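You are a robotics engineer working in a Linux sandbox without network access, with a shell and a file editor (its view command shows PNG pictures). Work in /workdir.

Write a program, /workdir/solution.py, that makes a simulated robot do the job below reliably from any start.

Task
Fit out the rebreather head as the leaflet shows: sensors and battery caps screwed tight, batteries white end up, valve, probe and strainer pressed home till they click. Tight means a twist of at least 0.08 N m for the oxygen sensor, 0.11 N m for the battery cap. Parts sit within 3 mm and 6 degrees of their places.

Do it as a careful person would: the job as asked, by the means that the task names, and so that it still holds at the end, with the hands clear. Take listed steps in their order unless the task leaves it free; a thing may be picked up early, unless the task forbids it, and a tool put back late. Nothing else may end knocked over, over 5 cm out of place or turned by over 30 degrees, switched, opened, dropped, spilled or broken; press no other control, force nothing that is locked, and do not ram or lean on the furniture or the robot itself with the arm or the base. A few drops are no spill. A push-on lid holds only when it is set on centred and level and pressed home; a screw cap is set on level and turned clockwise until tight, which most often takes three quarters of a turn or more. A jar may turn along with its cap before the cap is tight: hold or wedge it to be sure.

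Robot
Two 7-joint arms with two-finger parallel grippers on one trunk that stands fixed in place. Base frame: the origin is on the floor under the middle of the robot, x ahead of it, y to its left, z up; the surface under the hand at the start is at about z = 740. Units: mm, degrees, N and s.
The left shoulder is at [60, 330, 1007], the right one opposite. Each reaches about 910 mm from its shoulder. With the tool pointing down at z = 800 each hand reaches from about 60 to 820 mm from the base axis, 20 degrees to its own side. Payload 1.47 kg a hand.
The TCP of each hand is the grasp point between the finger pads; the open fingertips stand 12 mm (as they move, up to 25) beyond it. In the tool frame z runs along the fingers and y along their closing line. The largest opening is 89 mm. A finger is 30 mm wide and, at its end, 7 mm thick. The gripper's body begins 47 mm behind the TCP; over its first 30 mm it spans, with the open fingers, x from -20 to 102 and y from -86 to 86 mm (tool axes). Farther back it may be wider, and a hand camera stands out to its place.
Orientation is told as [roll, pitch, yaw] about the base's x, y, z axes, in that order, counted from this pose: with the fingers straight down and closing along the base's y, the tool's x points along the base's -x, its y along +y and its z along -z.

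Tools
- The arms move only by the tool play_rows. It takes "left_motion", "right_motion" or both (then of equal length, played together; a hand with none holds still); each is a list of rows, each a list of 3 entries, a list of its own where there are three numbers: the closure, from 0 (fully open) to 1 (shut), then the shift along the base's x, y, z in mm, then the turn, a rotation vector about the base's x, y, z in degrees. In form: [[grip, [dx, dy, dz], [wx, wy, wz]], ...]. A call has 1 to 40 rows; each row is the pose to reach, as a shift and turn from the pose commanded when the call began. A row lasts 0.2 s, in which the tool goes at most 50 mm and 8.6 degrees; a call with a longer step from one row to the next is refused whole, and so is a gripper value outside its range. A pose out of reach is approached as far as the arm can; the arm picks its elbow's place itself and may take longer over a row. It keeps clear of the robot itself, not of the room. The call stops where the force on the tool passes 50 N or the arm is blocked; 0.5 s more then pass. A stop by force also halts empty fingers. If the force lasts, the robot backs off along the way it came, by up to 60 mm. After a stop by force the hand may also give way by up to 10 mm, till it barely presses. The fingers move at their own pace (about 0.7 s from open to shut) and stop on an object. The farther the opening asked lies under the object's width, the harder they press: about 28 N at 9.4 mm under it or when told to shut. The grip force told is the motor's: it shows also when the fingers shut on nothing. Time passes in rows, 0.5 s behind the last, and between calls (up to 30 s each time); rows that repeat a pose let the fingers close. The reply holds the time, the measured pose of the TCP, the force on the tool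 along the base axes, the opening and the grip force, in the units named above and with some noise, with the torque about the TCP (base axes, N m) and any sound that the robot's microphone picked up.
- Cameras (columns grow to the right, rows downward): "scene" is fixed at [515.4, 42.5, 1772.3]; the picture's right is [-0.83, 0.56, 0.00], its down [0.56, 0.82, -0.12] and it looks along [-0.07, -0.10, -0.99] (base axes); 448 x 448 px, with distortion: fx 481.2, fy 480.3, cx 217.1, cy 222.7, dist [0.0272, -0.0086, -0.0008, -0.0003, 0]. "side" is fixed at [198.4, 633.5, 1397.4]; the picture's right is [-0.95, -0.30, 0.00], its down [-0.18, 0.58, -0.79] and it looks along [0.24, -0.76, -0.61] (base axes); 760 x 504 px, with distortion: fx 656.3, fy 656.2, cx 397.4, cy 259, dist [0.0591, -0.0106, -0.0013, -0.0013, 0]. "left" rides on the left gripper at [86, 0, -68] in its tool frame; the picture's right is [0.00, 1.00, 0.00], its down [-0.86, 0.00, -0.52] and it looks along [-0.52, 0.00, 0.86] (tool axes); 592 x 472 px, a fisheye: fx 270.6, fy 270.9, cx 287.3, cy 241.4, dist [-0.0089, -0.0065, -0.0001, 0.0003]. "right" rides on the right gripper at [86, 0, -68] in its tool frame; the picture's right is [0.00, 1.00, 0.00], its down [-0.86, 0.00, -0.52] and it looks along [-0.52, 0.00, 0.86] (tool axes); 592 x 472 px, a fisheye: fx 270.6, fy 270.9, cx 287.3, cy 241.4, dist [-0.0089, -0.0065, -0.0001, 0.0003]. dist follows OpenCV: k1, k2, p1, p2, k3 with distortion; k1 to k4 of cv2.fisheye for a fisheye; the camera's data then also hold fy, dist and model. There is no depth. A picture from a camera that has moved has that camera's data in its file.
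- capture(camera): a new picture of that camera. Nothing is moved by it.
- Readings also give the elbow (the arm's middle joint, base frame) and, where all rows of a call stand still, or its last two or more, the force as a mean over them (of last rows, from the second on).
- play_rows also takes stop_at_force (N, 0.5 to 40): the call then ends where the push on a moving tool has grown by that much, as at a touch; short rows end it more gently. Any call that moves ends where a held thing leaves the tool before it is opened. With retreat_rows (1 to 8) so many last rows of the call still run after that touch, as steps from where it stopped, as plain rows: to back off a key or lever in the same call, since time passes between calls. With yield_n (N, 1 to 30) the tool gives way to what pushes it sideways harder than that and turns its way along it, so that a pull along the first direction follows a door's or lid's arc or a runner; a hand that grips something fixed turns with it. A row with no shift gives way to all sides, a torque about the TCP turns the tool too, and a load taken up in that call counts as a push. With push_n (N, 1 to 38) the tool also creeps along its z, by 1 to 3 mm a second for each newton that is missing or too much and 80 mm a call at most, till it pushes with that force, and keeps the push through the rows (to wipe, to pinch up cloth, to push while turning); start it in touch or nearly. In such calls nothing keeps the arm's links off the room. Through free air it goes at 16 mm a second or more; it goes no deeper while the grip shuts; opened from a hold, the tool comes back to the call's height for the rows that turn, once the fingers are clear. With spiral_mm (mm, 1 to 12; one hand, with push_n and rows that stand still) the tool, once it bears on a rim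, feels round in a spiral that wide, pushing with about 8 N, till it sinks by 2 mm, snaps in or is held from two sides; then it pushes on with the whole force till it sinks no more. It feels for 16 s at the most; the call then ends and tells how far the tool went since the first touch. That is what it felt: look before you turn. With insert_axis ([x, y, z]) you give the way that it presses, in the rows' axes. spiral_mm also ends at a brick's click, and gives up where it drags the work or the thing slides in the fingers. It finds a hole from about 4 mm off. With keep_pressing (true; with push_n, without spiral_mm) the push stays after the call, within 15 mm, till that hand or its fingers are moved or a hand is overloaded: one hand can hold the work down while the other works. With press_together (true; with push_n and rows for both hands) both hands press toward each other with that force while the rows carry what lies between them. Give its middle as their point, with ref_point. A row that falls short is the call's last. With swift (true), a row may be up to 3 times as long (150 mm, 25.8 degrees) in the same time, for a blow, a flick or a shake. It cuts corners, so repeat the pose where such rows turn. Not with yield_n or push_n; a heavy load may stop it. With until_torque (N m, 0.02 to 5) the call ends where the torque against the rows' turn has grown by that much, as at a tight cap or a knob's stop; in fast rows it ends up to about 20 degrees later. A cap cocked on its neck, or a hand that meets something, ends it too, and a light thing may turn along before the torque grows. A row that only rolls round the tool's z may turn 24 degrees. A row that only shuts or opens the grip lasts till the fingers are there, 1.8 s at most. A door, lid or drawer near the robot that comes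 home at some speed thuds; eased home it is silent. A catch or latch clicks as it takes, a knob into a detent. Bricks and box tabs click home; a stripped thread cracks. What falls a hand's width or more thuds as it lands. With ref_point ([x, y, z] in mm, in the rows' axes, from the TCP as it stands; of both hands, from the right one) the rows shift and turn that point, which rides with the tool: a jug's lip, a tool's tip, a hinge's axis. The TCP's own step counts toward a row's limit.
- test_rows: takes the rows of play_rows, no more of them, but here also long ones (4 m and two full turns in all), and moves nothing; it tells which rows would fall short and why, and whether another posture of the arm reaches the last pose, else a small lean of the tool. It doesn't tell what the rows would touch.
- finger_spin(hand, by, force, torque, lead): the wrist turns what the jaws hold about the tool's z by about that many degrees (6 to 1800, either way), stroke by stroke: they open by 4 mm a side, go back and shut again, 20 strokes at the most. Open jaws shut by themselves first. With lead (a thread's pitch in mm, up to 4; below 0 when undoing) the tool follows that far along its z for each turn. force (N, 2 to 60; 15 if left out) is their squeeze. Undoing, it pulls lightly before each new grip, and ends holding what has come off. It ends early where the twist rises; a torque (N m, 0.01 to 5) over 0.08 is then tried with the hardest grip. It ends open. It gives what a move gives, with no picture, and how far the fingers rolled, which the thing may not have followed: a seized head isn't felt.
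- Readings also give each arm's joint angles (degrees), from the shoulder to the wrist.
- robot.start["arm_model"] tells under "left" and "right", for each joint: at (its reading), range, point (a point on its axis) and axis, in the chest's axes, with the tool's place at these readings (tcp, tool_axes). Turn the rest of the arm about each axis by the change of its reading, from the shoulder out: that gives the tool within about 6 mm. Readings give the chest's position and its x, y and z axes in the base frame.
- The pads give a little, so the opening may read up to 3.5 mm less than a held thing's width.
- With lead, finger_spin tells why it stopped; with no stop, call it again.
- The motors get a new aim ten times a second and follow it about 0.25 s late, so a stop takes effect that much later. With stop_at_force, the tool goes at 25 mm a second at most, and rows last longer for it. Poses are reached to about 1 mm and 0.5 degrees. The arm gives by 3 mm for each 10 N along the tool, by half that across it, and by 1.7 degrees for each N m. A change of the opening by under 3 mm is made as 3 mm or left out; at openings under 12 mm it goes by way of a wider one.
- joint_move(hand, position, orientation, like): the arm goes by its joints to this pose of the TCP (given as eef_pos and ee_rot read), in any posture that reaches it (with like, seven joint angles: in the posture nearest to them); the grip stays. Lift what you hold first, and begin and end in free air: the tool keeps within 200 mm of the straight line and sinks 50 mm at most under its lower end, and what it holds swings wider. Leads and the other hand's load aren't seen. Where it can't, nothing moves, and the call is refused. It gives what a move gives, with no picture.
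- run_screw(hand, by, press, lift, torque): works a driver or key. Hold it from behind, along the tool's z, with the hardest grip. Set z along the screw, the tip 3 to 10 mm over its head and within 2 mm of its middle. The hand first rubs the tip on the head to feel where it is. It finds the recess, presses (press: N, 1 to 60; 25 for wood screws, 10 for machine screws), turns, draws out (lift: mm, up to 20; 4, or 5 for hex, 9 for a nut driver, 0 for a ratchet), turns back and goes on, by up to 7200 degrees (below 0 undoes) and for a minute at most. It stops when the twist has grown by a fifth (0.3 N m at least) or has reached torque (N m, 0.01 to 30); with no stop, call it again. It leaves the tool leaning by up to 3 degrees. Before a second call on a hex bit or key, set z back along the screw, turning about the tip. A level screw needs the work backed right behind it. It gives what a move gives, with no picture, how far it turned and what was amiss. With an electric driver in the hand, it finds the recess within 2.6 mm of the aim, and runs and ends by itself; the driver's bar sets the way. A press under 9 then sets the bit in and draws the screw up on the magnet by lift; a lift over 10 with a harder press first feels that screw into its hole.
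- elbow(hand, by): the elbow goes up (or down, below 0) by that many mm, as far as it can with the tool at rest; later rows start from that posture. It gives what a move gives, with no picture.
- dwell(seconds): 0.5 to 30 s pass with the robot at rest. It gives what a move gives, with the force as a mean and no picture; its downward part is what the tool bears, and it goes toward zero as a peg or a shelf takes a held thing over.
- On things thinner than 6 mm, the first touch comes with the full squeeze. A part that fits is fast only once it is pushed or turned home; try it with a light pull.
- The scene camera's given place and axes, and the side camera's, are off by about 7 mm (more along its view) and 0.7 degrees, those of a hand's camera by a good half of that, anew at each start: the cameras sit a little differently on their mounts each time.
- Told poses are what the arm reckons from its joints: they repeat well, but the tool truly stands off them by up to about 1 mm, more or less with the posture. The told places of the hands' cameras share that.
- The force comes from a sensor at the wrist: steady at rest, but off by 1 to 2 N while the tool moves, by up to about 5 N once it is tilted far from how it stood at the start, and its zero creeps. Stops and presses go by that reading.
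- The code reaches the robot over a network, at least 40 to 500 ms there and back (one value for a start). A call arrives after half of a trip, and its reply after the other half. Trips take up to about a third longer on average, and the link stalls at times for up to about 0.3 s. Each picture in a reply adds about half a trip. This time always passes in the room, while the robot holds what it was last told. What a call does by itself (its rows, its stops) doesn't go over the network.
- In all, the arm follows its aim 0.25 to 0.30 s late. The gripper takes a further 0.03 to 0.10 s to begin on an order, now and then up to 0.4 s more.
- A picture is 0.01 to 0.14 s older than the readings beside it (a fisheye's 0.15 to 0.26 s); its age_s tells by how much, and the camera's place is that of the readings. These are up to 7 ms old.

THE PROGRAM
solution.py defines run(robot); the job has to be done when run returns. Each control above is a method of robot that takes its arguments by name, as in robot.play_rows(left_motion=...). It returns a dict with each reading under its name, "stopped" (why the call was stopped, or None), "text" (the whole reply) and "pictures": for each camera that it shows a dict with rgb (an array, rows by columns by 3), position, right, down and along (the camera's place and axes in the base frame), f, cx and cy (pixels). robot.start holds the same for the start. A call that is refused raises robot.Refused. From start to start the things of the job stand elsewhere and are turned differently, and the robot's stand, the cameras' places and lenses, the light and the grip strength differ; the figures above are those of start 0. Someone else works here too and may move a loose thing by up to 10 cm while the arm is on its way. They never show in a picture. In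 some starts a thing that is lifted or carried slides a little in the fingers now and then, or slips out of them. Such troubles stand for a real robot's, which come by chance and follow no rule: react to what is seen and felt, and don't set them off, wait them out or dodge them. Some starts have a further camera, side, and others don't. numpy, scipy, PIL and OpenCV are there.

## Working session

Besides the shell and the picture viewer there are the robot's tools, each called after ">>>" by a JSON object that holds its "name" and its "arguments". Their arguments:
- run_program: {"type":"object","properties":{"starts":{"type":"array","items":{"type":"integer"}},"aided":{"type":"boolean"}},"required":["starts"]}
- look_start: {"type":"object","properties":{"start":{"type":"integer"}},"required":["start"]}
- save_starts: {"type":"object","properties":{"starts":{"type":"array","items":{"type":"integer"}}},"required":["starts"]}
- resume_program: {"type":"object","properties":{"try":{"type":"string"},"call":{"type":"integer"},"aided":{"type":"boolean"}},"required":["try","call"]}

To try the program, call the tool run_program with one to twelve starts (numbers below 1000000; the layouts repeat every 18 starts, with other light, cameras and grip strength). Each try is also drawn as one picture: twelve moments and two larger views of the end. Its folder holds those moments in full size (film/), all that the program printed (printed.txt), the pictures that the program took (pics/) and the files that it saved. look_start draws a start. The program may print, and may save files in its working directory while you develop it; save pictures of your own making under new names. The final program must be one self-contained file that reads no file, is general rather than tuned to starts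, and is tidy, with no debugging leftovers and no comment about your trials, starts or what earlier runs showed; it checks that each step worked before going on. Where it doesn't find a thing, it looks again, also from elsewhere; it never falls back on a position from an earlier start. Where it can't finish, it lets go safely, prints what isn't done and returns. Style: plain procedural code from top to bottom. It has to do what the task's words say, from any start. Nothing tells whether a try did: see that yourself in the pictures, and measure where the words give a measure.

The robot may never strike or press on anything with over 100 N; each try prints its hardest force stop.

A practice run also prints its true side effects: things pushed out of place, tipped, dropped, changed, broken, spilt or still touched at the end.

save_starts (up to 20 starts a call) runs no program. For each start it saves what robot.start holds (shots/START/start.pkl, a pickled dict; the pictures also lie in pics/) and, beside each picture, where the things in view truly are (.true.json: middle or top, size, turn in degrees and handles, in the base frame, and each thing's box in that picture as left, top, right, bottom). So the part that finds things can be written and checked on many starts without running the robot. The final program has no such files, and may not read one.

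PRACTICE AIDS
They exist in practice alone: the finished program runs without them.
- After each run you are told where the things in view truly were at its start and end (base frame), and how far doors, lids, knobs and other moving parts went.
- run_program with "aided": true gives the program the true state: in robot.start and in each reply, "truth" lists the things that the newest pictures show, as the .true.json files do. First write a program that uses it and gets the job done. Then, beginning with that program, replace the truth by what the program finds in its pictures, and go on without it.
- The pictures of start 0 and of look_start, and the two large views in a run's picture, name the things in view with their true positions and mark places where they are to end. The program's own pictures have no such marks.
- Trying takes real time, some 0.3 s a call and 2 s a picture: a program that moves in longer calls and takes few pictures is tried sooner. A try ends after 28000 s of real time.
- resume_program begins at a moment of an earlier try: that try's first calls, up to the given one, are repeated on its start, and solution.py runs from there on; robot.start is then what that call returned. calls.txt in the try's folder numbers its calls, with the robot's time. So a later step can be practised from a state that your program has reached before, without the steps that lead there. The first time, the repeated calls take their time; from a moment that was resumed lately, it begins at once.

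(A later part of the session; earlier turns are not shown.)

View /workdir/runs/025_start9001/film.png

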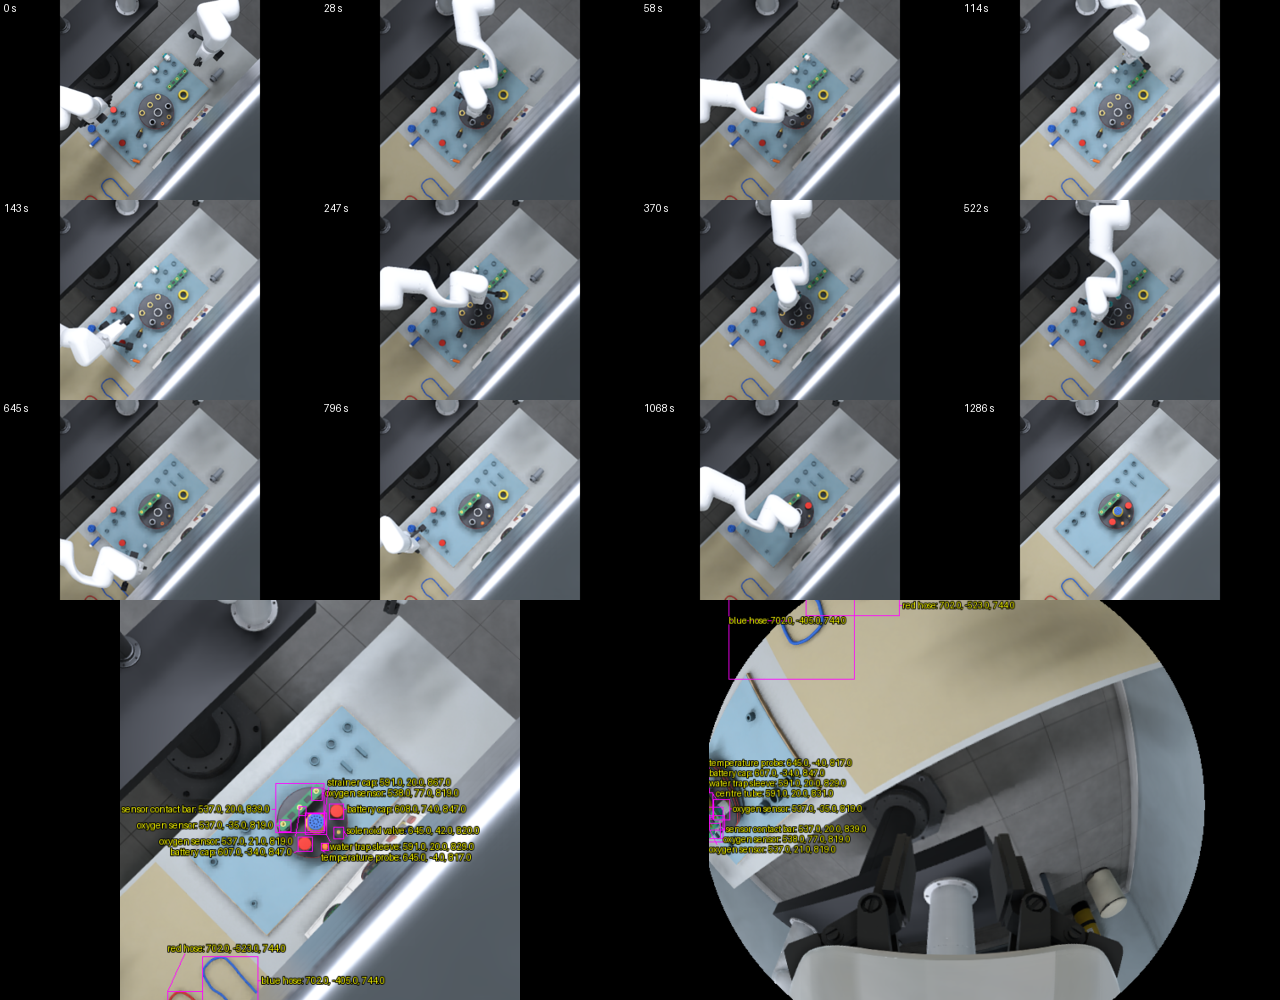

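View /workdir/runs/025_start9002/film.png

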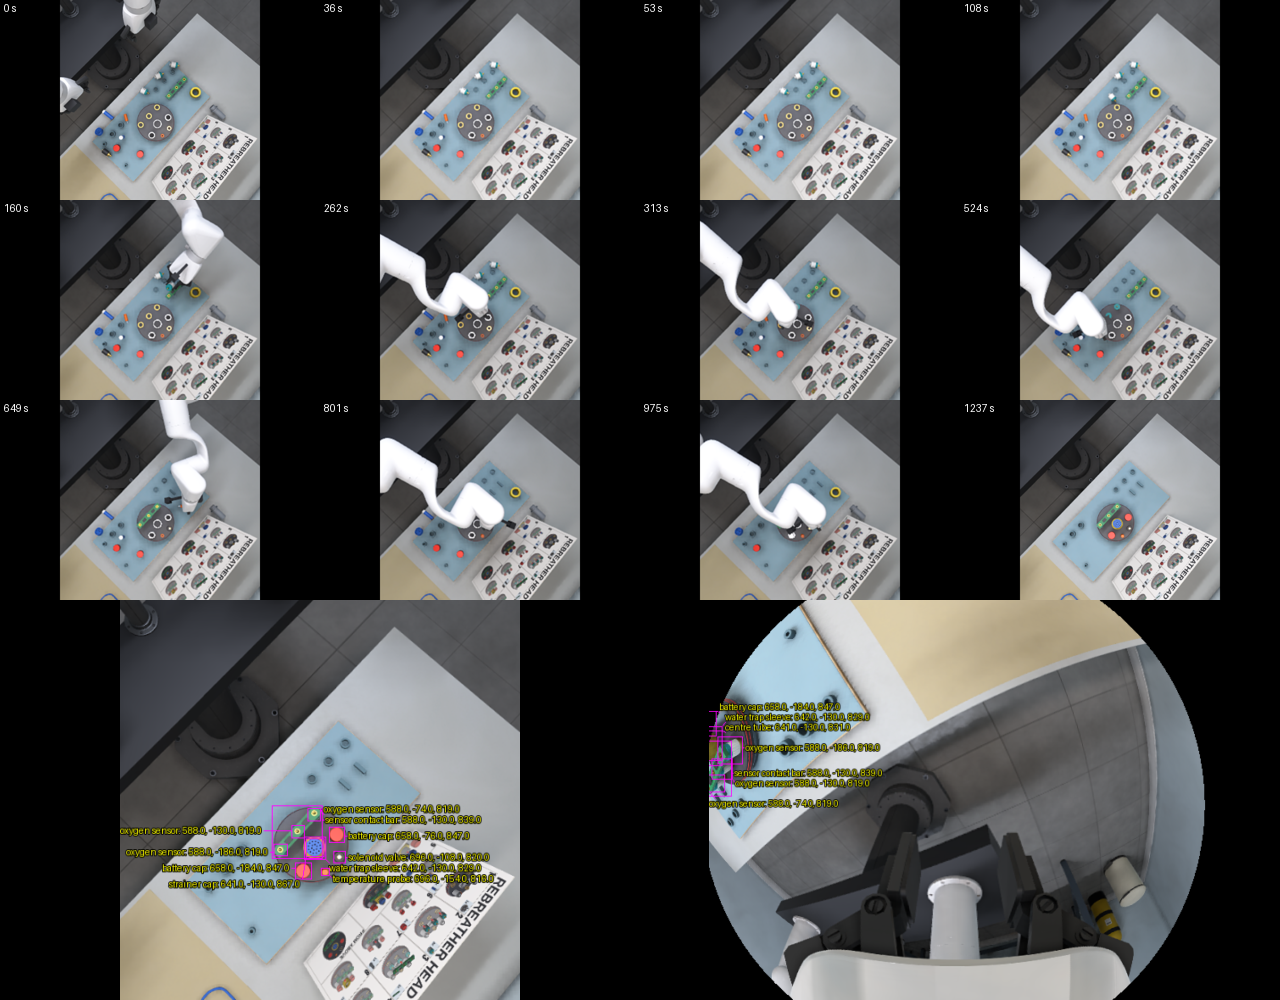

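```bash
cd /workdir && ls runs/025_start9002
```

```text
calls.txt
film
film.png
pics
printed.txt
solution.py
```

```bash
cd /workdir && grep -n -i -E "thud|left the|leaves|slip|crack" runs/025_start90*/calls.txt | head -20; head -5 runs/025_start9002/calls.txt | cut -c1-250
```

```text
1 3.8 s play_rows
2 3.9 s capture
3 4.0 s capture
4 7.9 s play_rows
5 10.7 s play_rows
```

>>> {"name": "run_program", "arguments": {"starts": [9012,9013,9014,9015,9016,9017,9018,9019,9020,9021,9022,9023]}}

```text
start 9012: the program ran to its end; ended at 1202 s after 417 calls; force stops 0; side effects: none; picture: runs/026_start9012/film.png
truly, at the start (base frame, mm): sensor contact bar middle [590.0, 165.0, 769.0], turned -90.0 degrees; battery middle [430.0, 122.0, 749.0], turned -92.0 degrees; battery middle [429.0, -249.0, 749.0], turned -90.0 degrees; centre tube middle [725.0, 245.0, 791.0], turned -74.0 degrees; water trap sleeve middle [716.0, 162.0, 769.0], turned -102.0 degrees; oxygen sensor middle [435.0, 9.0, 754.0], turned -179.0 degrees; oxygen sensor middle [553.0, 196.0, 765.0], turned -35.0 degrees; oxygen sensor middle [637.0, 186.0, 766.0], turned 48.0 degrees; battery cap middle [682.0, -162.0, 765.0], turned -1.0 degrees; battery cap middle [624.0, -245.0, 765.0], turned -109.0 degrees; solenoid valve middle [566.0, -420.0, 753.0], turned -89.0 degrees; temperature probe middle [666.0, -308.0, 758.0], turned 34.0 degrees; strainer cap middle [697.0, -221.0, 759.0], turned 171.0 degrees; rebreather head middle [630.0, -30.0, 797.0], turned -90.0 degrees; rebreather job board middle [605.0, -30.0, 754.0], turned -90.0 degrees
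truly, at the end (base frame, mm): sensor contact bar middle [589.0, -31.0, 839.0], turned -90.0 degrees; battery middle [659.0, 23.0, 823.0], turned 72.0 degrees; battery middle [658.0, -85.0, 823.0], turned -60.0 degrees; centre tube middle [642.0, -31.0, 831.0], turned -93.0 degrees; water trap sleeve middle [642.0, -31.0, 829.0], turned -159.0 degrees; oxygen sensor middle [588.0, -30.0, 819.0], turned -41.0 degrees; oxygen sensor middle [588.0, -86.0, 819.0], turned 167.0 degrees; oxygen sensor middle [589.0, 26.0, 819.0], turned 140.0 degrees; battery cap middle [659.0, 23.0, 847.0], turned 63.0 degrees; battery cap middle [658.0, -85.0, 847.0], turned -97.0 degrees; solenoid valve middle [696.0, -9.0, 819.0], turned 9.0 degrees; temperature probe middle [696.0, -55.0, 817.0], turned -111.0 degrees; strainer cap middle [642.0, -31.0, 867.0], turned -171.0 degrees
The head is fitted out.

start 9013: the program ran to its end; ended at 1354 s after 399 calls; force stops 0; side effects: none; picture: runs/026_start9013/film.png
truly, at the start (base frame, mm): sensor contact bar middle [490.0, 215.0, 769.0], turned -90.0 degrees; battery middle [387.0, -148.0, 783.0], turned -18.0 degrees; battery middle [502.0, -200.0, 783.0], turned -80.0 degrees; centre tube middle [641.0, 269.0, 791.0], turned 179.0 degrees; water trap sleeve middle [566.0, 275.0, 769.0], turned 116.0 degrees; oxygen sensor middle [634.0, 177.0, 766.0], turned -30.0 degrees; oxygen sensor middle [554.0, 168.0, 766.0], turned 66.0 degrees; oxygen sensor middle [313.0, 46.0, 754.0], turned 49.0 degrees; battery cap middle [630.0, -119.0, 765.0], turned -158.0 degrees; battery cap middle [370.0, -14.0, 765.0], turned -82.0 degrees; solenoid valve middle [439.0, -181.0, 764.0], turned 116.0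 degrees; temperature probe middle [620.0, -185.0, 759.0], turned -14.0 degrees; strainer cap middle [653.0, -232.0, 757.0], turned 35.0 degrees; rebreather head middle [530.0, 20.0, 797.0], turned -90.0 degrees; rebreather job board middle [505.0, 20.0, 754.0], turned -90.0 degrees
truly, at the end (base frame, mm): sensor contact bar middle [489.0, 21.0, 839.0], turned -90.0 degrees; battery middle [559.0, 74.0, 823.0], turned 4.0 degrees; battery middle [558.0, -34.0, 823.0], turned -64.0 degrees; centre tube middle [542.0, 20.0, 831.0], turned 163.0 degrees; water trap sleeve middle [542.0, 20.0, 829.0], turned 29.0 degrees; oxygen sensor middle [488.0, 76.0, 819.0], turned 117.0 degrees; oxygen sensor middle [488.0, 20.0, 819.0], turned -139.0 degrees; oxygen sensor middle [488.0, -36.0, 819.0], turned 134.0 degrees; battery cap middle [558.0, 74.0, 847.0], turned -132.0 degrees; battery cap middle [558.0, -34.0, 847.0], turned -69.0 degrees; solenoid valve middle [596.0, 42.0, 819.0], turned 108.0 degrees; temperature probe middle [596.0, -4.0, 817.0], turned -129.0 degrees; strainer cap middle [542.0, 20.0, 867.0], turned 77.0 degrees; red hose middle [652.0, -523.0, 744.0]; blue hose middle [652.0, -405.0, 744.0]
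The head is fitted out.

start 9014: the program ran to its end; ended at 1218 s after 426 calls; force stops 0; side effects: none; picture: runs/026_start9014/film.png
truly, at the start (base frame, mm): sensor contact bar middle [490.0, 65.0, 769.0], turned -90.0 degrees; battery middle [390.0, -110.0, 783.0], turned -130.0 degrees; battery middle [382.0, -257.0, 783.0], turned 168.0 degrees; centre tube middle [560.0, 93.0, 791.0], turned -179.0 degrees; water trap sleeve middle [588.0, 7.0, 769.0], turned -175.0 degrees; oxygen sensor middle [374.0, 64.0, 766.0], turned 1.0 degrees; oxygen sensor middle [375.0, -16.0, 766.0], turned 28.0 degrees; oxygen sensor middle [600.0, 187.0, 754.0], turned 87.0 degrees; battery cap middle [626.0, -389.0, 765.0], turned 153.0 degrees; battery cap middle [577.0, -436.0, 756.0], turned -168.0 degrees; solenoid valve middle [420.0, -373.0, 778.0], turned 90.0 degrees; temperature probe middle [393.0, -152.0, 759.0], turned -32.0 degrees; strainer cap middle [595.0, -303.0, 759.0], turned -180.0 degrees; rebreather head middle [530.0, -130.0, 797.0], turned -90.0 degrees; rebreather job board middle [505.0, -130.0, 754.0], turned -90.0 degrees; rebreather head leaflet middle [798.0, -73.0, 873.0], turned -89.0 degrees
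truly, at the end (base frame, mm): sensor contact bar middle [488.0, -129.0, 839.0], turned -90.0 degrees; battery middle [558.0, -76.0, 823.0], turned -118.0 degrees; battery middle [557.0, -184.0, 823.0], turned 178.0 degrees; centre tube middle [541.0, -130.0, 831.0], turned 159.0 degrees; water trap sleeve middle [542.0, -130.0, 829.0], turned 135.0 degrees; oxygen sensor middle [487.0, -186.0, 819.0], turned 129.0 degrees; oxygen sensor middle [488.0, -130.0, 819.0], turned 157.0 degrees; oxygen sensor middle [488.0, -74.0, 819.0], turned -136.0 degrees; battery cap middle [558.0, -76.0, 847.0], turned -167.0 degrees; battery cap middle [557.0, -184.0, 847.0], turned -174.0 degrees; solenoid valve middle [596.0, -108.0, 820.0], turned 117.0 degrees; temperature probe middle [596.0, -154.0, 817.0], turned 98.0 degrees; strainer cap middle [541.0, -130.0, 867.0], turned -173.0 degrees; blue hose middle [653.0, -555.0, 744.0]; red hose middle [652.0, -673.0, 744.0]
The head is fitted out.

start 9015: the program ran to its end; ended at 1323 s after 411 calls; force stops 0; side effects: none; picture: runs/026_start9015/film.png
truly, at the start (base frame, mm): sensor contact bar middle [490.0, 215.0, 769.0], turned -90.0 degrees; battery middle [379.0, -167.0, 783.0], turned -6.0 degrees; battery middle [411.0, -302.0, 749.0], turned -1.0 degrees; centre tube middle [390.0, 241.0, 791.0], turned -89.0 degrees; water trap sleeve middle [368.0, -6.0, 769.0], turned -111.0 degrees; oxygen sensor middle [635.0, 303.0, 765.0], turned 1.0 degrees; oxygen sensor middle [433.0, 173.0, 766.0], turned -67.0 degrees; oxygen sensor middle [343.0, 170.0, 755.0], turned -172.0 degrees; battery cap middle [540.0, -103.0, 765.0], turned -161.0 degrees; battery cap middle [613.0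, -225.0, 765.0], turned -42.0 degrees; solenoid valve middle [450.0, -251.0, 763.0], turned 10.0 degrees; temperature probe middle [550.0, -197.0, 758.0], turned 70.0 degrees; strainer cap middle [484.0, -183.0, 759.0], turned 123.0 degrees; rebreather head middle [530.0, 20.0, 797.0], turned -90.0 degrees; rebreather job board middle [505.0, 20.0, 754.0], turned -90.0 degrees
truly, at the end (base frame, mm): sensor contact bar middle [489.0, 20.0, 839.0], turned -90.0 degrees; battery middle [559.0, 74.0, 823.0], turned 23.0 degrees; battery middle [558.0, -35.0, 823.0], turned -27.0 degrees; centre tube middle [542.0, 20.0, 831.0], turned -106.0 degrees; water trap sleeve middle [543.0, 20.0, 829.0], turned -158.0 degrees; oxygen sensor middle [488.0, 76.0, 819.0], turned 142.0 degrees; oxygen sensor middle [488.0, 20.0, 819.0], turned -119.0 degrees; oxygen sensor middle [488.0, -36.0, 819.0], turned -71.0 degrees; battery cap middle [558.0, -34.0, 847.0], turned -132.0 degrees; battery cap middle [558.0, 74.0, 847.0], turned -13.0 degrees; solenoid valve middle [596.0, 42.0, 819.0], turned 119.0 degrees; temperature probe middle [596.0, -4.0, 817.0], turned -107.0 degrees; strainer cap middle [542.0, 20.0, 867.0], turned 144.0 degrees; red hose middle [652.0, -523.0, 744.0]; blue hose middle [652.0, -405.0, 744.0]
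The head is fitted out.

start 9016: the program ran to its end; ended at 1350 s after 442 calls; force stops 0; side effects: none; picture: runs/026_start9016/film.png
truly, at the start (base frame, mm): sensor contact bar middle [540.0, 115.0, 769.0], turned -90.0 degrees; battery middle [428.0, -302.0, 783.0], turned -10.0 degrees; battery middle [463.0, -169.0, 783.0], turned -84.0 degrees; centre tube middle [665.0, 273.0, 758.0], turned 167.0 degrees; water trap sleeve middle [481.0, 217.0, 765.0], turned 64.0 degrees; oxygen sensor middle [679.0, 74.0, 766.0], turned -10.0 degrees; oxygen sensor middle [441.0, -35.0, 766.0], turned 10.0 degrees; oxygen sensor middle [401.0, 31.0, 759.0], turned 159.0 degrees; battery cap middle [686.0, -336.0, 765.0], turned -143.0 degrees; battery cap middle [452.0, -118.0, 765.0], turned -100.0 degrees; solenoid valve middle [493.0, -348.0, 764.0], turned 71.0 degrees; temperature probe middle [430.0, -236.0, 759.0], turned -28.0 degrees; strainer cap middle [566.0, -308.0, 759.0], turned 55.0 degrees; rebreather head middle [580.0, -80.0, 797.0], turned -90.0 degrees; rebreather job board middle [555.0, -80.0, 754.0], turned -90.0 degrees
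truly, at the end (base frame, mm): sensor contact bar middle [539.0, -79.0, 839.0], turned -90.0 degrees; battery middle [608.0, -134.0, 823.0], turned 8.0 degrees; battery middle [608.0, -26.0, 823.0], turned -72.0 degrees; centre tube middle [592.0, -80.0, 831.0], turned 75.0 degrees; water trap sleeve middle [592.0, -80.0, 829.0], turned -33.0 degrees; oxygen sensor middle [538.0, -24.0, 819.0], turned 134.0 degrees; oxygen sensor middle [538.0, -80.0, 819.0], turned -140.0 degrees; oxygen sensor middle [538.0, -136.0, 819.0], turned -114.0 degrees; battery cap middle [608.0, -26.0, 847.0], turned -112.0 degrees; battery cap middle [608.0, -134.0, 847.0], turned -111.0 degrees; solenoid valve middle [646.0, -58.0, 820.0], turned -137.0 degrees; temperature probe middle [646.0, -104.0, 817.0], turned 99.0 degrees; strainer cap middle [592.0, -80.0, 867.0], turned 86.0 degrees; blue hose middle [702.0, -505.0, 744.0]; red hose middle [702.0, -623.0, 744.0]
The head is fitted out.

start 9017: the program ran to its end; ended at 1374 s after 437 calls; force stops 0; side effects: none; picture: runs/026_start9017/film.png
truly, at the start (base frame, mm): sensor contact bar middle [640.0, 115.0, 769.0], turned -90.0 degrees; battery middle [637.0, -322.0, 783.0], turned 164.0 degrees; battery middle [771.0, -205.0, 783.0], turned 56.0 degrees; centre tube middle [757.0, 187.0, 791.0], turned -107.0 degrees; water trap sleeve middle [681.0, -214.0, 769.0], turned 153.0 degrees; oxygen sensor middle [499.0, 64.0, 759.0], turned 156.0 degrees; oxygen sensor middle [750.0, 93.0, 766.0], turned -20.0 degrees; oxygen sensor middle [517.0, 118.0, 765.0], turned 73.0 degrees; battery cap middle [727.0, -303.0, 765.0], turned -48.0 degrees; battery cap middle [485.0, -148.0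, 757.0], turned 93.0 degrees; solenoid valve middle [522.0, -342.0, 763.0], turned 23.0 degrees; temperature probe middle [599.0, -298.0, 758.0], turned 15.0 degrees; strainer cap middle [547.0, -97.0, 759.0], turned -113.0 degrees; red hose middle [802.0, -623.0, 744.0]
truly, at the end (base frame, mm): sensor contact bar middle [637.0, -80.0, 839.0], turned -90.0 degrees; battery middle [708.0, -26.0, 823.0], turned 71.0 degrees; centre tube middle [691.0, -80.0, 831.0], turned -86.0 degrees; water trap sleeve middle [691.0, -80.0, 829.0], turned -75.0 degrees; oxygen sensor middle [638.0, -80.0, 819.0], turned 145.0 degrees; oxygen sensor middle [638.0, -136.0, 819.0], turned 127.0 degrees; oxygen sensor middle [638.0, -24.0, 819.0], turned 114.0 degrees; battery cap middle [708.0, -26.0, 847.0], turned -74.0 degrees; battery cap middle [708.0, -134.0, 847.0], turned -179.0 degrees; solenoid valve middle [746.0, -58.0, 819.0], turned -131.0 degrees; temperature probe middle [746.0, -104.0, 817.0], turned 99.0 degrees; strainer cap middle [691.0, -80.0, 867.0], turned -159.0 degrees
The head is fitted out.

start 9018: the program ran to its end; ended at 1262 s after 410 calls; force stops 0; side effects: none; picture: runs/026_start9018/film.png
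truly, at the start (base frame, mm): sensor contact bar middle [490.0, 165.0, 769.0], turned -90.0 degrees; battery middle [468.0, -179.0, 783.0], turned 85.0 degrees; battery middle [368.0, -49.0, 783.0], turned 29.0 degrees; centre tube middle [539.0, 209.0, 791.0], turned -173.0 degrees; water trap sleeve middle [562.0, 106.0, 769.0], turned 156.0 degrees; oxygen sensor middle [412.0, -73.0, 766.0], turned 74.0 degrees; oxygen sensor middle [630.0, 127.0, 766.0], turned 125.0 degrees; oxygen sensor middle [374.0, 206.0, 765.0], turned 92.0 degrees; battery cap middle [543.0, -176.0, 765.0], turned -81.0 degrees; battery cap middle [383.0, -145.0, 765.0], turned -54.0 degrees; solenoid valve middle [519.0, -232.0, 764.0], turned -31.0 degrees; temperature probe middle [556.0, -224.0, 759.0], turned -19.0 degrees; strainer cap middle [615.0, -298.0, 759.0], turned 79.0 degrees; rebreather head middle [530.0, -30.0, 797.0], turned -90.0 degrees; rebreather job board middle [505.0, -30.0, 754.0], turned -90.0 degrees; rebreather head leaflet middle [776.0, -103.0, 873.0], turned -87.0 degrees
truly, at the end (base frame, mm): sensor contact bar middle [489.0, -30.0, 839.0], turned -90.0 degrees; battery middle [559.0, 24.0, 823.0], turned 108.0 degrees; battery middle [558.0, -83.0, 823.0], turned 38.0 degrees; centre tube middle [542.0, -30.0, 831.0], turned 161.0 degrees; water trap sleeve middle [542.0, -30.0, 829.0], turned -161.0 degrees; oxygen sensor middle [487.0, -85.0, 819.0], turned 153.0 degrees; oxygen sensor middle [488.0, -29.0, 819.0], turned -135.0 degrees; oxygen sensor middle [488.0, 27.0, 819.0], turned 141.0 degrees; battery cap middle [557.0, -84.0, 847.0], turned -72.0 degrees; battery cap middle [558.0, 24.0, 847.0], turned -47.0 degrees; solenoid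 valve middle [596.0, -8.0, 820.0], turned 109.0 degrees; temperature probe middle [596.0, -54.0, 817.0], turned -118.0 degrees; strainer cap middle [542.0, -30.0, 867.0], turned 103.0 degrees; blue hose middle [652.0, -455.0, 744.0]; red hose middle [652.0, -573.0, 744.0]
The head is fitted out.

start 9019: the program ran to its end; ended at 1325 s after 425 calls; force stops 0; side effects: none; picture: runs/026_start9019/film.png
truly, at the start (base frame, mm): sensor contact bar middle [540.0, 215.0, 769.0], turned -90.0 degrees; battery middle [660.0, -139.0, 783.0], turned -142.0 degrees; battery middle [465.0, -304.0, 749.0], turned -1.0 degrees; centre tube middle [672.0, 376.0, 758.0], turned -178.0 degrees; water trap sleeve middle [620.0, 175.0, 769.0], turned 90.0 degrees; oxygen sensor middle [418.0, 261.0, 765.0], turned -94.0 degrees; oxygen sensor middle [424.0, 173.0, 766.0], turned 2.0 degrees; oxygen sensor middle [417.0, 52.0, 765.0], turned -78.0 degrees; battery cap middle [421.0, -124.0, 765.0], turned -145.0 degrees; battery cap middle [569.0, -209.0, 765.0], turned -73.0 degrees; solenoid valve middle [597.0, -114.0, 763.0], turned 18.0 degrees; temperature probe middle [675.0, -227.0, 758.0], turned -62.0 degrees; strainer cap middle [407.0, -268.0, 754.0], turned 126.0 degrees; rebreather head middle [580.0, 20.0, 797.0], turned -90.0 degrees; rebreather job board middle [555.0, 20.0, 754.0], turned -90.0 degrees
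truly, at the end (base frame, mm): sensor contact bar middle [539.0, 20.0, 839.0], turned -90.0 degrees; battery middle [608.0, 74.0, 823.0], turned -125.0 degrees; battery middle [608.0, -34.0, 823.0], turned 72.0 degrees; centre tube middle [592.0, 20.0, 831.0], turned 15.0 degrees; water trap sleeve middle [592.0, 20.0, 829.0], turned 19.0 degrees; oxygen sensor middle [538.0, 76.0, 819.0], turned 121.0 degrees; oxygen sensor middle [538.0, 20.0, 819.0], turned -99.0 degrees; oxygen sensor middle [538.0, -36.0, 819.0], turned -150.0 degrees; battery cap middle [608.0, 74.0, 847.0], turned -148.0 degrees; battery cap middle [608.0, -34.0, 847.0], turned -53.0 degrees; solenoid valve middle [646.0, 42.0, 819.0], turned -131.0 degrees; temperature probe middle [646.0, -4.0, 817.0], turned -109.0 degrees; strainer cap middle [592.0, 20.0, 867.0], turned 157.0 degrees; red hose middle [702.0, -523.0, 744.0]; blue hose middle [702.0, -405.0, 744.0]
valve (the valve slipped out of the right hand)
The head is fitted out.

start 9020: the program ran to its end; ended at 1292 s after 449 calls; force stops 0; side effects: none; picture: runs/026_start9020/film.png
truly, at the start (base frame, mm): sensor contact bar middle [590.0, 65.0, 769.0], turned -90.0 degrees; battery middle [432.0, -263.0, 749.0], turned -85.0 degrees; battery middle [562.0, -289.0, 783.0], turned 21.0 degrees; centre tube middle [819.0, 112.0, 758.0], turned -92.0 degrees; water trap sleeve middle [674.0, 108.0, 769.0], turned 75.0 degrees; oxygen sensor middle [506.0, 146.0, 765.0], turned 119.0 degrees; oxygen sensor middle [485.0, 53.0, 766.0], turned -24.0 degrees; oxygen sensor middle [487.0, -55.0, 766.0], turned -73.0 degrees; battery cap middle [577.0, -344.0, 765.0], turned -77.0 degrees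; battery cap middle [678.0, -289.0, 765.0], turned -147.0 degrees; solenoid valve middle [559.0, -394.0, 764.0], turned -82.0 degrees; temperature probe middle [513.0, -215.0, 758.0], turned 60.0 degrees; strainer cap middle [459.0, -350.0, 757.0], turned -32.0 degrees; rebreather head middle [630.0, -130.0, 797.0], turned -90.0 degrees; rebreather job board middle [605.0, -130.0, 754.0], turned -90.0 degrees; blue hose middle [752.0, -555.0, 744.0]
truly, at the end (base frame, mm): sensor contact bar middle [588.0, -130.0, 839.0], turned -90.0 degrees; battery middle [658.0, -184.0, 823.0], turned 21.0 degrees; battery middle [658.0, -76.0, 823.0], turned 35.0 degrees; centre tube middle [642.0, -130.0, 831.0], turned -124.0 degrees; water trap sleeve middle [643.0, -130.0, 829.0], turned 126.0 degrees; oxygen sensor middle [588.0, -186.0, 819.0], turned 111.0 degrees; oxygen sensor middle [588.0, -130.0, 819.0], turned 110.0 degrees; oxygen sensor middle [588.0, -74.0, 819.0], turned 135.0 degrees; battery cap middle [658.0, -184.0, 847.0], turned -68.0 degrees; battery cap middle [658.0, -76.0, 847.0], turned -126.0 degrees; solenoid valve middle [696.0, -108.0, 819.0], turned -113.0 degrees; temperature probe middle [696.0, -154.0, 817.0], turned 99.0 degrees; strainer cap middle [642.0, -130.0, 867.0], turned 62.0 degrees
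The head is fitted out.

start 9021: the program ran to its end; ended at 1425 s after 486 calls; force stops 0; side effects: none; picture: runs/026_start9021/film.png
truly, at the start (base frame, mm): sensor contact bar middle [540.0, 115.0, 769.0], turned -90.0 degrees; battery middle [611.0, -343.0, 783.0], turned 129.0 degrees; battery middle [378.0, -329.0, 749.0], turned -90.0 degrees; centre tube middle [651.0, 189.0, 791.0], turned 81.0 degrees; water trap sleeve middle [421.0, -150.0, 769.0], turned -152.0 degrees; oxygen sensor middle [600.0, 127.0, 766.0], turned 67.0 degrees; oxygen sensor middle [644.0, 57.0, 766.0], turned -59.0 degrees; oxygen sensor middle [415.0, 171.0, 765.0], turned 74.0 degrees; battery cap middle [395.0, 18.0, 757.0], turned 92.0 degrees; battery cap middle [557.0, -295.0, 765.0], turned -69.0 degrees; solenoid valve middle [442.0, -248.0, 764.0], turned -26.0 degrees; temperature probe middle [584.0, -197.0, 758.0], turned 75.0 degrees; strainer cap middle [675.0, -260.0, 759.0], turned 153.0 degrees; rebreather head middle [580.0, -80.0, 797.0], turned -90.0 degrees; rebreather job board middle [555.0, -80.0, 754.0], turned -90.0 degrees; blue hose middle [703.0, -505.0, 744.0]
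truly, at the end (base frame, mm): sensor contact bar middle [538.0, -80.0, 839.0], turned -90.0 degrees; battery middle [608.0, -26.0, 823.0], turned 155.0 degrees; battery middle [608.0, -134.0, 823.0], turned 85.0 degrees; centre tube middle [593.0, -80.0, 831.0], turned 56.0 degrees; water trap sleeve middle [593.0, -81.0, 829.0], turned 172.0 degrees; oxygen sensor middle [538.0, -136.0, 819.0], turned 145.0 degrees; oxygen sensor middle [538.0, -80.0, 819.0], turned 94.0 degrees; oxygen sensor middle [538.0, -24.0, 819.0], turned 131.0 degrees; battery cap middle [608.0, -134.0, 847.0], turned 38.0 degrees; battery cap middle [608.0, -26.0, 847.0], turned -46.0 degrees; solenoid valve middle [646.0, -58.0, 819.0], turned 144.0 degrees; temperature probe middle [646.0, -104.0, 817.0], turned -103.0 degrees; strainer cap middle [593.0, -80.0, 867.0], turned 174.0 degrees; blue hose middle [703.0, -505.0, 744.0]; red hose middle [702.0, -623.0, 744.0]
probe (the probe slipped out of the left hand)
probe (the probe slipped out of the left hand)
The head is fitted out.

start 9022: the program ran to its end; ended at 1266 s after 405 calls; force stops 0; side effects: none; picture: runs/026_start9022/film.png
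truly, at the start (base frame, mm): sensor contact bar middle [590.0, 215.0, 769.0], turned -90.0 degrees; battery middle [475.0, -180.0, 783.0], turned -141.0 degrees; battery middle [671.0, -209.0, 783.0], turned -124.0 degrees; centre tube middle [699.0, 149.0, 791.0], turned -91.0 degrees; water trap sleeve middle [484.0, 70.0, 769.0], turned -75.0 degrees; oxygen sensor middle [476.0, -21.0, 766.0], turned 36.0 degrees; oxygen sensor middle [552.0, 248.0, 766.0], turned -25.0 degrees; oxygen sensor middle [473.0, 261.0, 765.0], turned 29.0 degrees; battery cap middle [477.0, 153.0, 765.0], turned -77.0 degrees; battery cap middle [620.0, -194.0, 765.0], turned -63.0 degrees; solenoid valve middle [622.0, -103.0, 764.0], turned 126.0 degrees; temperature probe middle [409.0, -150.0, 748.0], turned -172.0 degrees; strainer cap middle [548.0, -247.0, 759.0], turned 73.0 degrees; rebreather head middle [630.0, 20.0, 797.0], turned -90.0 degrees; rebreather job board middle [605.0, 20.0, 754.0], turned -90.0 degrees
truly, at the end (base frame, mm): sensor contact bar middle [589.0, 20.0, 839.0], turned -90.0 degrees; battery middle [658.0, 74.0, 823.0], turned -111.0 degrees; battery middle [659.0, -33.0, 823.0], turned -118.0 degrees; centre tube middle [642.0, 20.0, 831.0], turned -110.0 degrees; water trap sleeve middle [642.0, 20.0, 829.0], turned -130.0 degrees; oxygen sensor middle [588.0, 76.0, 819.0], turned -126.0 degrees; oxygen sensor middle [588.0, -36.0, 819.0], turned 87.0 degrees; oxygen sensor middle [588.0, 20.0, 819.0], turned -95.0 degrees; battery cap middle [658.0, 74.0, 847.0], turned -76.0 degrees; battery cap middle [658.0, -34.0, 847.0], turned -43.0 degrees; solenoid valve middle [696.0, 43.0, 820.0], turned 117.0 degrees; temperature probe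 middle [696.0, -3.0, 817.0], turned 155.0 degrees; strainer cap middle [642.0, 20.0, 867.0], turned 112.0 degrees
The head is fitted out.

start 9023: the program ran to its end; ended at 1283 s after 413 calls; force stops 0; side effects: none; picture: runs/026_start9023/film.png
truly, at the start (base frame, mm): sensor contact bar middle [590.0, 115.0, 769.0], turned -90.0 degrees; battery middle [479.0, -109.0, 783.0], turned 142.0 degrees; battery middle [432.0, -201.0, 749.0], turned 87.0 degrees; centre tube middle [675.0, 160.0, 791.0], turned 90.0 degrees; water trap sleeve middle [701.0, 62.0, 769.0], turned 136.0 degrees; oxygen sensor middle [891.0, 175.0, 755.0], turned 178.0 degrees; oxygen sensor middle [475.0, 115.0, 766.0], turned 0.0 degrees; oxygen sensor middle [506.0, -60.0, 766.0], turned 169.0 degrees; battery cap middle [497.0, -1.0, 765.0], turned -96.0 degrees; battery cap middle [656.0, -204.0, 765.0], turned -86.0 degrees; solenoid valve middle [598.0, -232.0, 764.0], turned 81.0 degrees; temperature probe middle [717.0, -258.0, 758.0], turned -44.0 degrees; strainer cap middle [750.0, -363.0, 754.0], turned -127.0 degrees; rebreather head middle [630.0, -80.0, 797.0], turned -90.0 degrees; rebreather job board middle [605.0, -80.0, 754.0], turned -90.0 degrees
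truly, at the end (base frame, mm): sensor contact bar middle [588.0, -79.0, 839.0], turned -90.0 degrees; battery middle [658.0, -26.0, 823.0], turned 146.0 degrees; battery middle [658.0, -135.0, 823.0], turned -127.0 degrees; centre tube middle [641.0, -81.0, 831.0], turned 41.0 degrees; water trap sleeve middle [642.0, -81.0, 829.0], turned 77.0 degrees; oxygen sensor middle [587.0, -136.0, 819.0], turned -47.0 degrees; oxygen sensor middle [588.0, -80.0, 819.0], turned -108.0 degrees; oxygen sensor middle [588.0, -24.0, 819.0], turned -115.0 degrees; battery cap middle [658.0, -26.0, 847.0], turned -103.0 degrees; battery cap middle [657.0, -134.0, 847.0], turned -24.0 degrees; solenoid valve middle [696.0, -59.0, 819.0], turned -120.0 degrees; temperature probe middle [696.0, -105.0, 817.0], turned -109.0 degrees; strainer cap middle [641.0, -81.0, 867.0], turned -113.0 degrees
The head is fitted out.
```

```bash
cd /workdir; ls runs/026_start9017/pics | wc -l; ls runs/026_start9017/pics | tail -70 | tr '\n' ' '; echo; cat $(ls runs/026_start9017/pics/*.json | tail -5 | head -1); echo; cat tools_cam.py | head -60; cat mont.py
```

```text
216
339_right.json 339_right.png 341_right.json 341_right.png 347_right.json 347_right.png 349_right.json 349_right.png 354_right.json 354_right.png 356_right.json 356_right.png 358_right.json 358_right.png 365_right.json 365_right.png 367_right.json 367_right.png 377_right.json 377_right.png 383_right.json 383_right.png 386_left.json 386_left.png 388_left.json 388_left.png 390_left.json 390_left.png 398_left.json 398_left.png 399_right.json 399_right.png 407_right.json 407_right.png 409_right.json 409_right.png 415_right.json 415_right.png 421_right.json 421_right.png 424_left.json 424_left.png 426_left.json 426_left.png 432_left.json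 432_left.png 434_left.json 434_left.png 440_left.json 440_left.png 443_right.json 443_right.png 445_right.json 445_right.png 451_right.json 451_right.png 453_right.json 453_right.png 458_right.json 458_right.png 460_right.json 460_right.png 462_right.json 462_right.png 469_right.json 469_right.png 471_right.json 471_right.png 481_right.json 481_right.png 
{"position": [620.5, -141.4, 979.0], "right": [-0.506, -0.8625, -0.0008], "down": [-0.7395, 0.4334, 0.515], "along": [-0.4439, 0.2612, -0.8572], "f": 270.6, "cx": 287.3, "cy": 241.4, "fy": 270.9, "dist": [-0.0089, -0.0065, -0.0001, 0.0003], "model": "fisheye", "age_s": 0.185}
import cv2, numpy as np, json, pickle
def project(p,X):
    X=np.asarray(X,float)
    d=X-p['position']
    x=d@p['right']; y=d@p['down']; z=d@p['along']
    k=p['dist']
    if p['model']=='fisheye':
        r=np.hypot(x,y)+1e-9; t=np.arctan2(r,z); t2=t*t
        td=t*(1+t2*(k[0]+t2*(k[1]+t2*(k[2]+t2*k[3]))))
        u=x/r*td; v=y/r*td
    else:
        x=x/z;y=y/z;r2=x*x+y*y; q=1+r2*(k[0]+r2*(k[1]+r2*k[4]))
        u=x*q+2*k[2]*x*y+k[3]*(r2+2*x*x); v=y*q+k[2]*(r2+2*y*y)+2*k[3]*x*y
    return np.stack([p['f']*u+p['cx'],p['fy']*v+p['cy']],-1)
def warp(p,o,ex,ey,w,h):
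    g=np.array(o)+np.arange(w)[None,:,None]*np.array(ex)+np.arange(h)[:,None,None]*np.array(ey)
    uv=project(p,g).astype(np.float32)
    return cv2.remap(p['rgb'],uv[...,0],uv[...,1],cv2.INTER_CUBIC)
def load(png):
    p=json.load(open(png[:-4]+'.json'))
    p={k:(np.array(v) if isinstance(v,list) else v) for k,v in p.items()}
    p['rgb']=cv2.imread(png)[:,:,::-1].copy()
    return p
def gridview(p,o,ex,ey,xr,yr,s,step=10):
    """plane through o spanned by unit ex, ey; ranges in mm; s px per mm"""
    ex=np.array(ex,float);ey=np.array(ey,float)
    w=int((xr[1]-xr[0])*s);h=int((yr[1]-yr[0])*s)
    im=warp(p,np.array(o)+ex*xr[0]+ey*yr[0],ex/s,ey/s,w,h)[:,:,::-1].copy()
    im=(255*(im/255.)**0.75).astype(np.uint8)
    ov=im.copy()
    for x in range(int(np.ceil(xr[0]/step))*step,int(xr[1]),step):
        cv2.line(ov,(int((x-xr[0])*s),0),(int((x-xr[0])*s),h),(0,255,255) if x else (0,0,255),1)
        if x%(2*step)==0: cv2.putText(im,str(x),(int((x-xr[0])*s)+2,10),0,.35,(0,0,255),1);cv2.putText(ov,str(x),(int((x-xr[0])*s)+2,10),0,.35,(0,0,255),1)
    for y in range(int(np.ceil(yr[0]/step))*step,int(yr[1]),step):
        cv2.line(ov,(0,int((y-yr[0])*s)),(w,int((y-yr[0])*s)),(0,255,255) if y else (0,0,255),1)
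        if y%(2*step)==0: cv2.putText(im,str(y),(0,int((y-yr[0])*s)-2),0,.35,(0,0,255),1);cv2.putText(ov,str(y),(0,int((y-yr[0])*s)-2),0,.35,(0,0,255),1)
    return cv2.addWeighted(im,.7,ov,.3,0)
def corrected(p,c):
    from scipy.spatial.transform import Rotation
    A=np.array([p['right'],p['down'],p['along']]).T
    q=dict(p); B=A@Rotation.from_rotvec(c[3:6],degrees=True).as_matrix(); q['position']=p['position']+A@c[:3]; q['right'],q['down'],q['along']=B.T
    return q
import sys
from PIL import Image, ImageDraw
import glob
def mont(run,nums,out='v/a.png',cols=4,W=444,H=354):
    d='runs/%s/pics/'%run
    fs=[glob.glob(d+'%03d_*.png'%int(n))[0] for n in nums]
    im=Image.new('RGB',(W*cols,H*((len(fs)+cols-1)//cols)))
    for i,f in enumerate(fs):
        a=Image.open(f).convert('RGB').resize((W,H),Image.LANCZOS); ImageDraw.Draw(a).text((4,4),f.split('/')[-1],fill=(255,255,0))
        im.paste(a,(i%cols*W,i//cols*H))
    im.save(out)
if __name__=='__main__': mont(sys.argv[1],sys.argv[2:])
```

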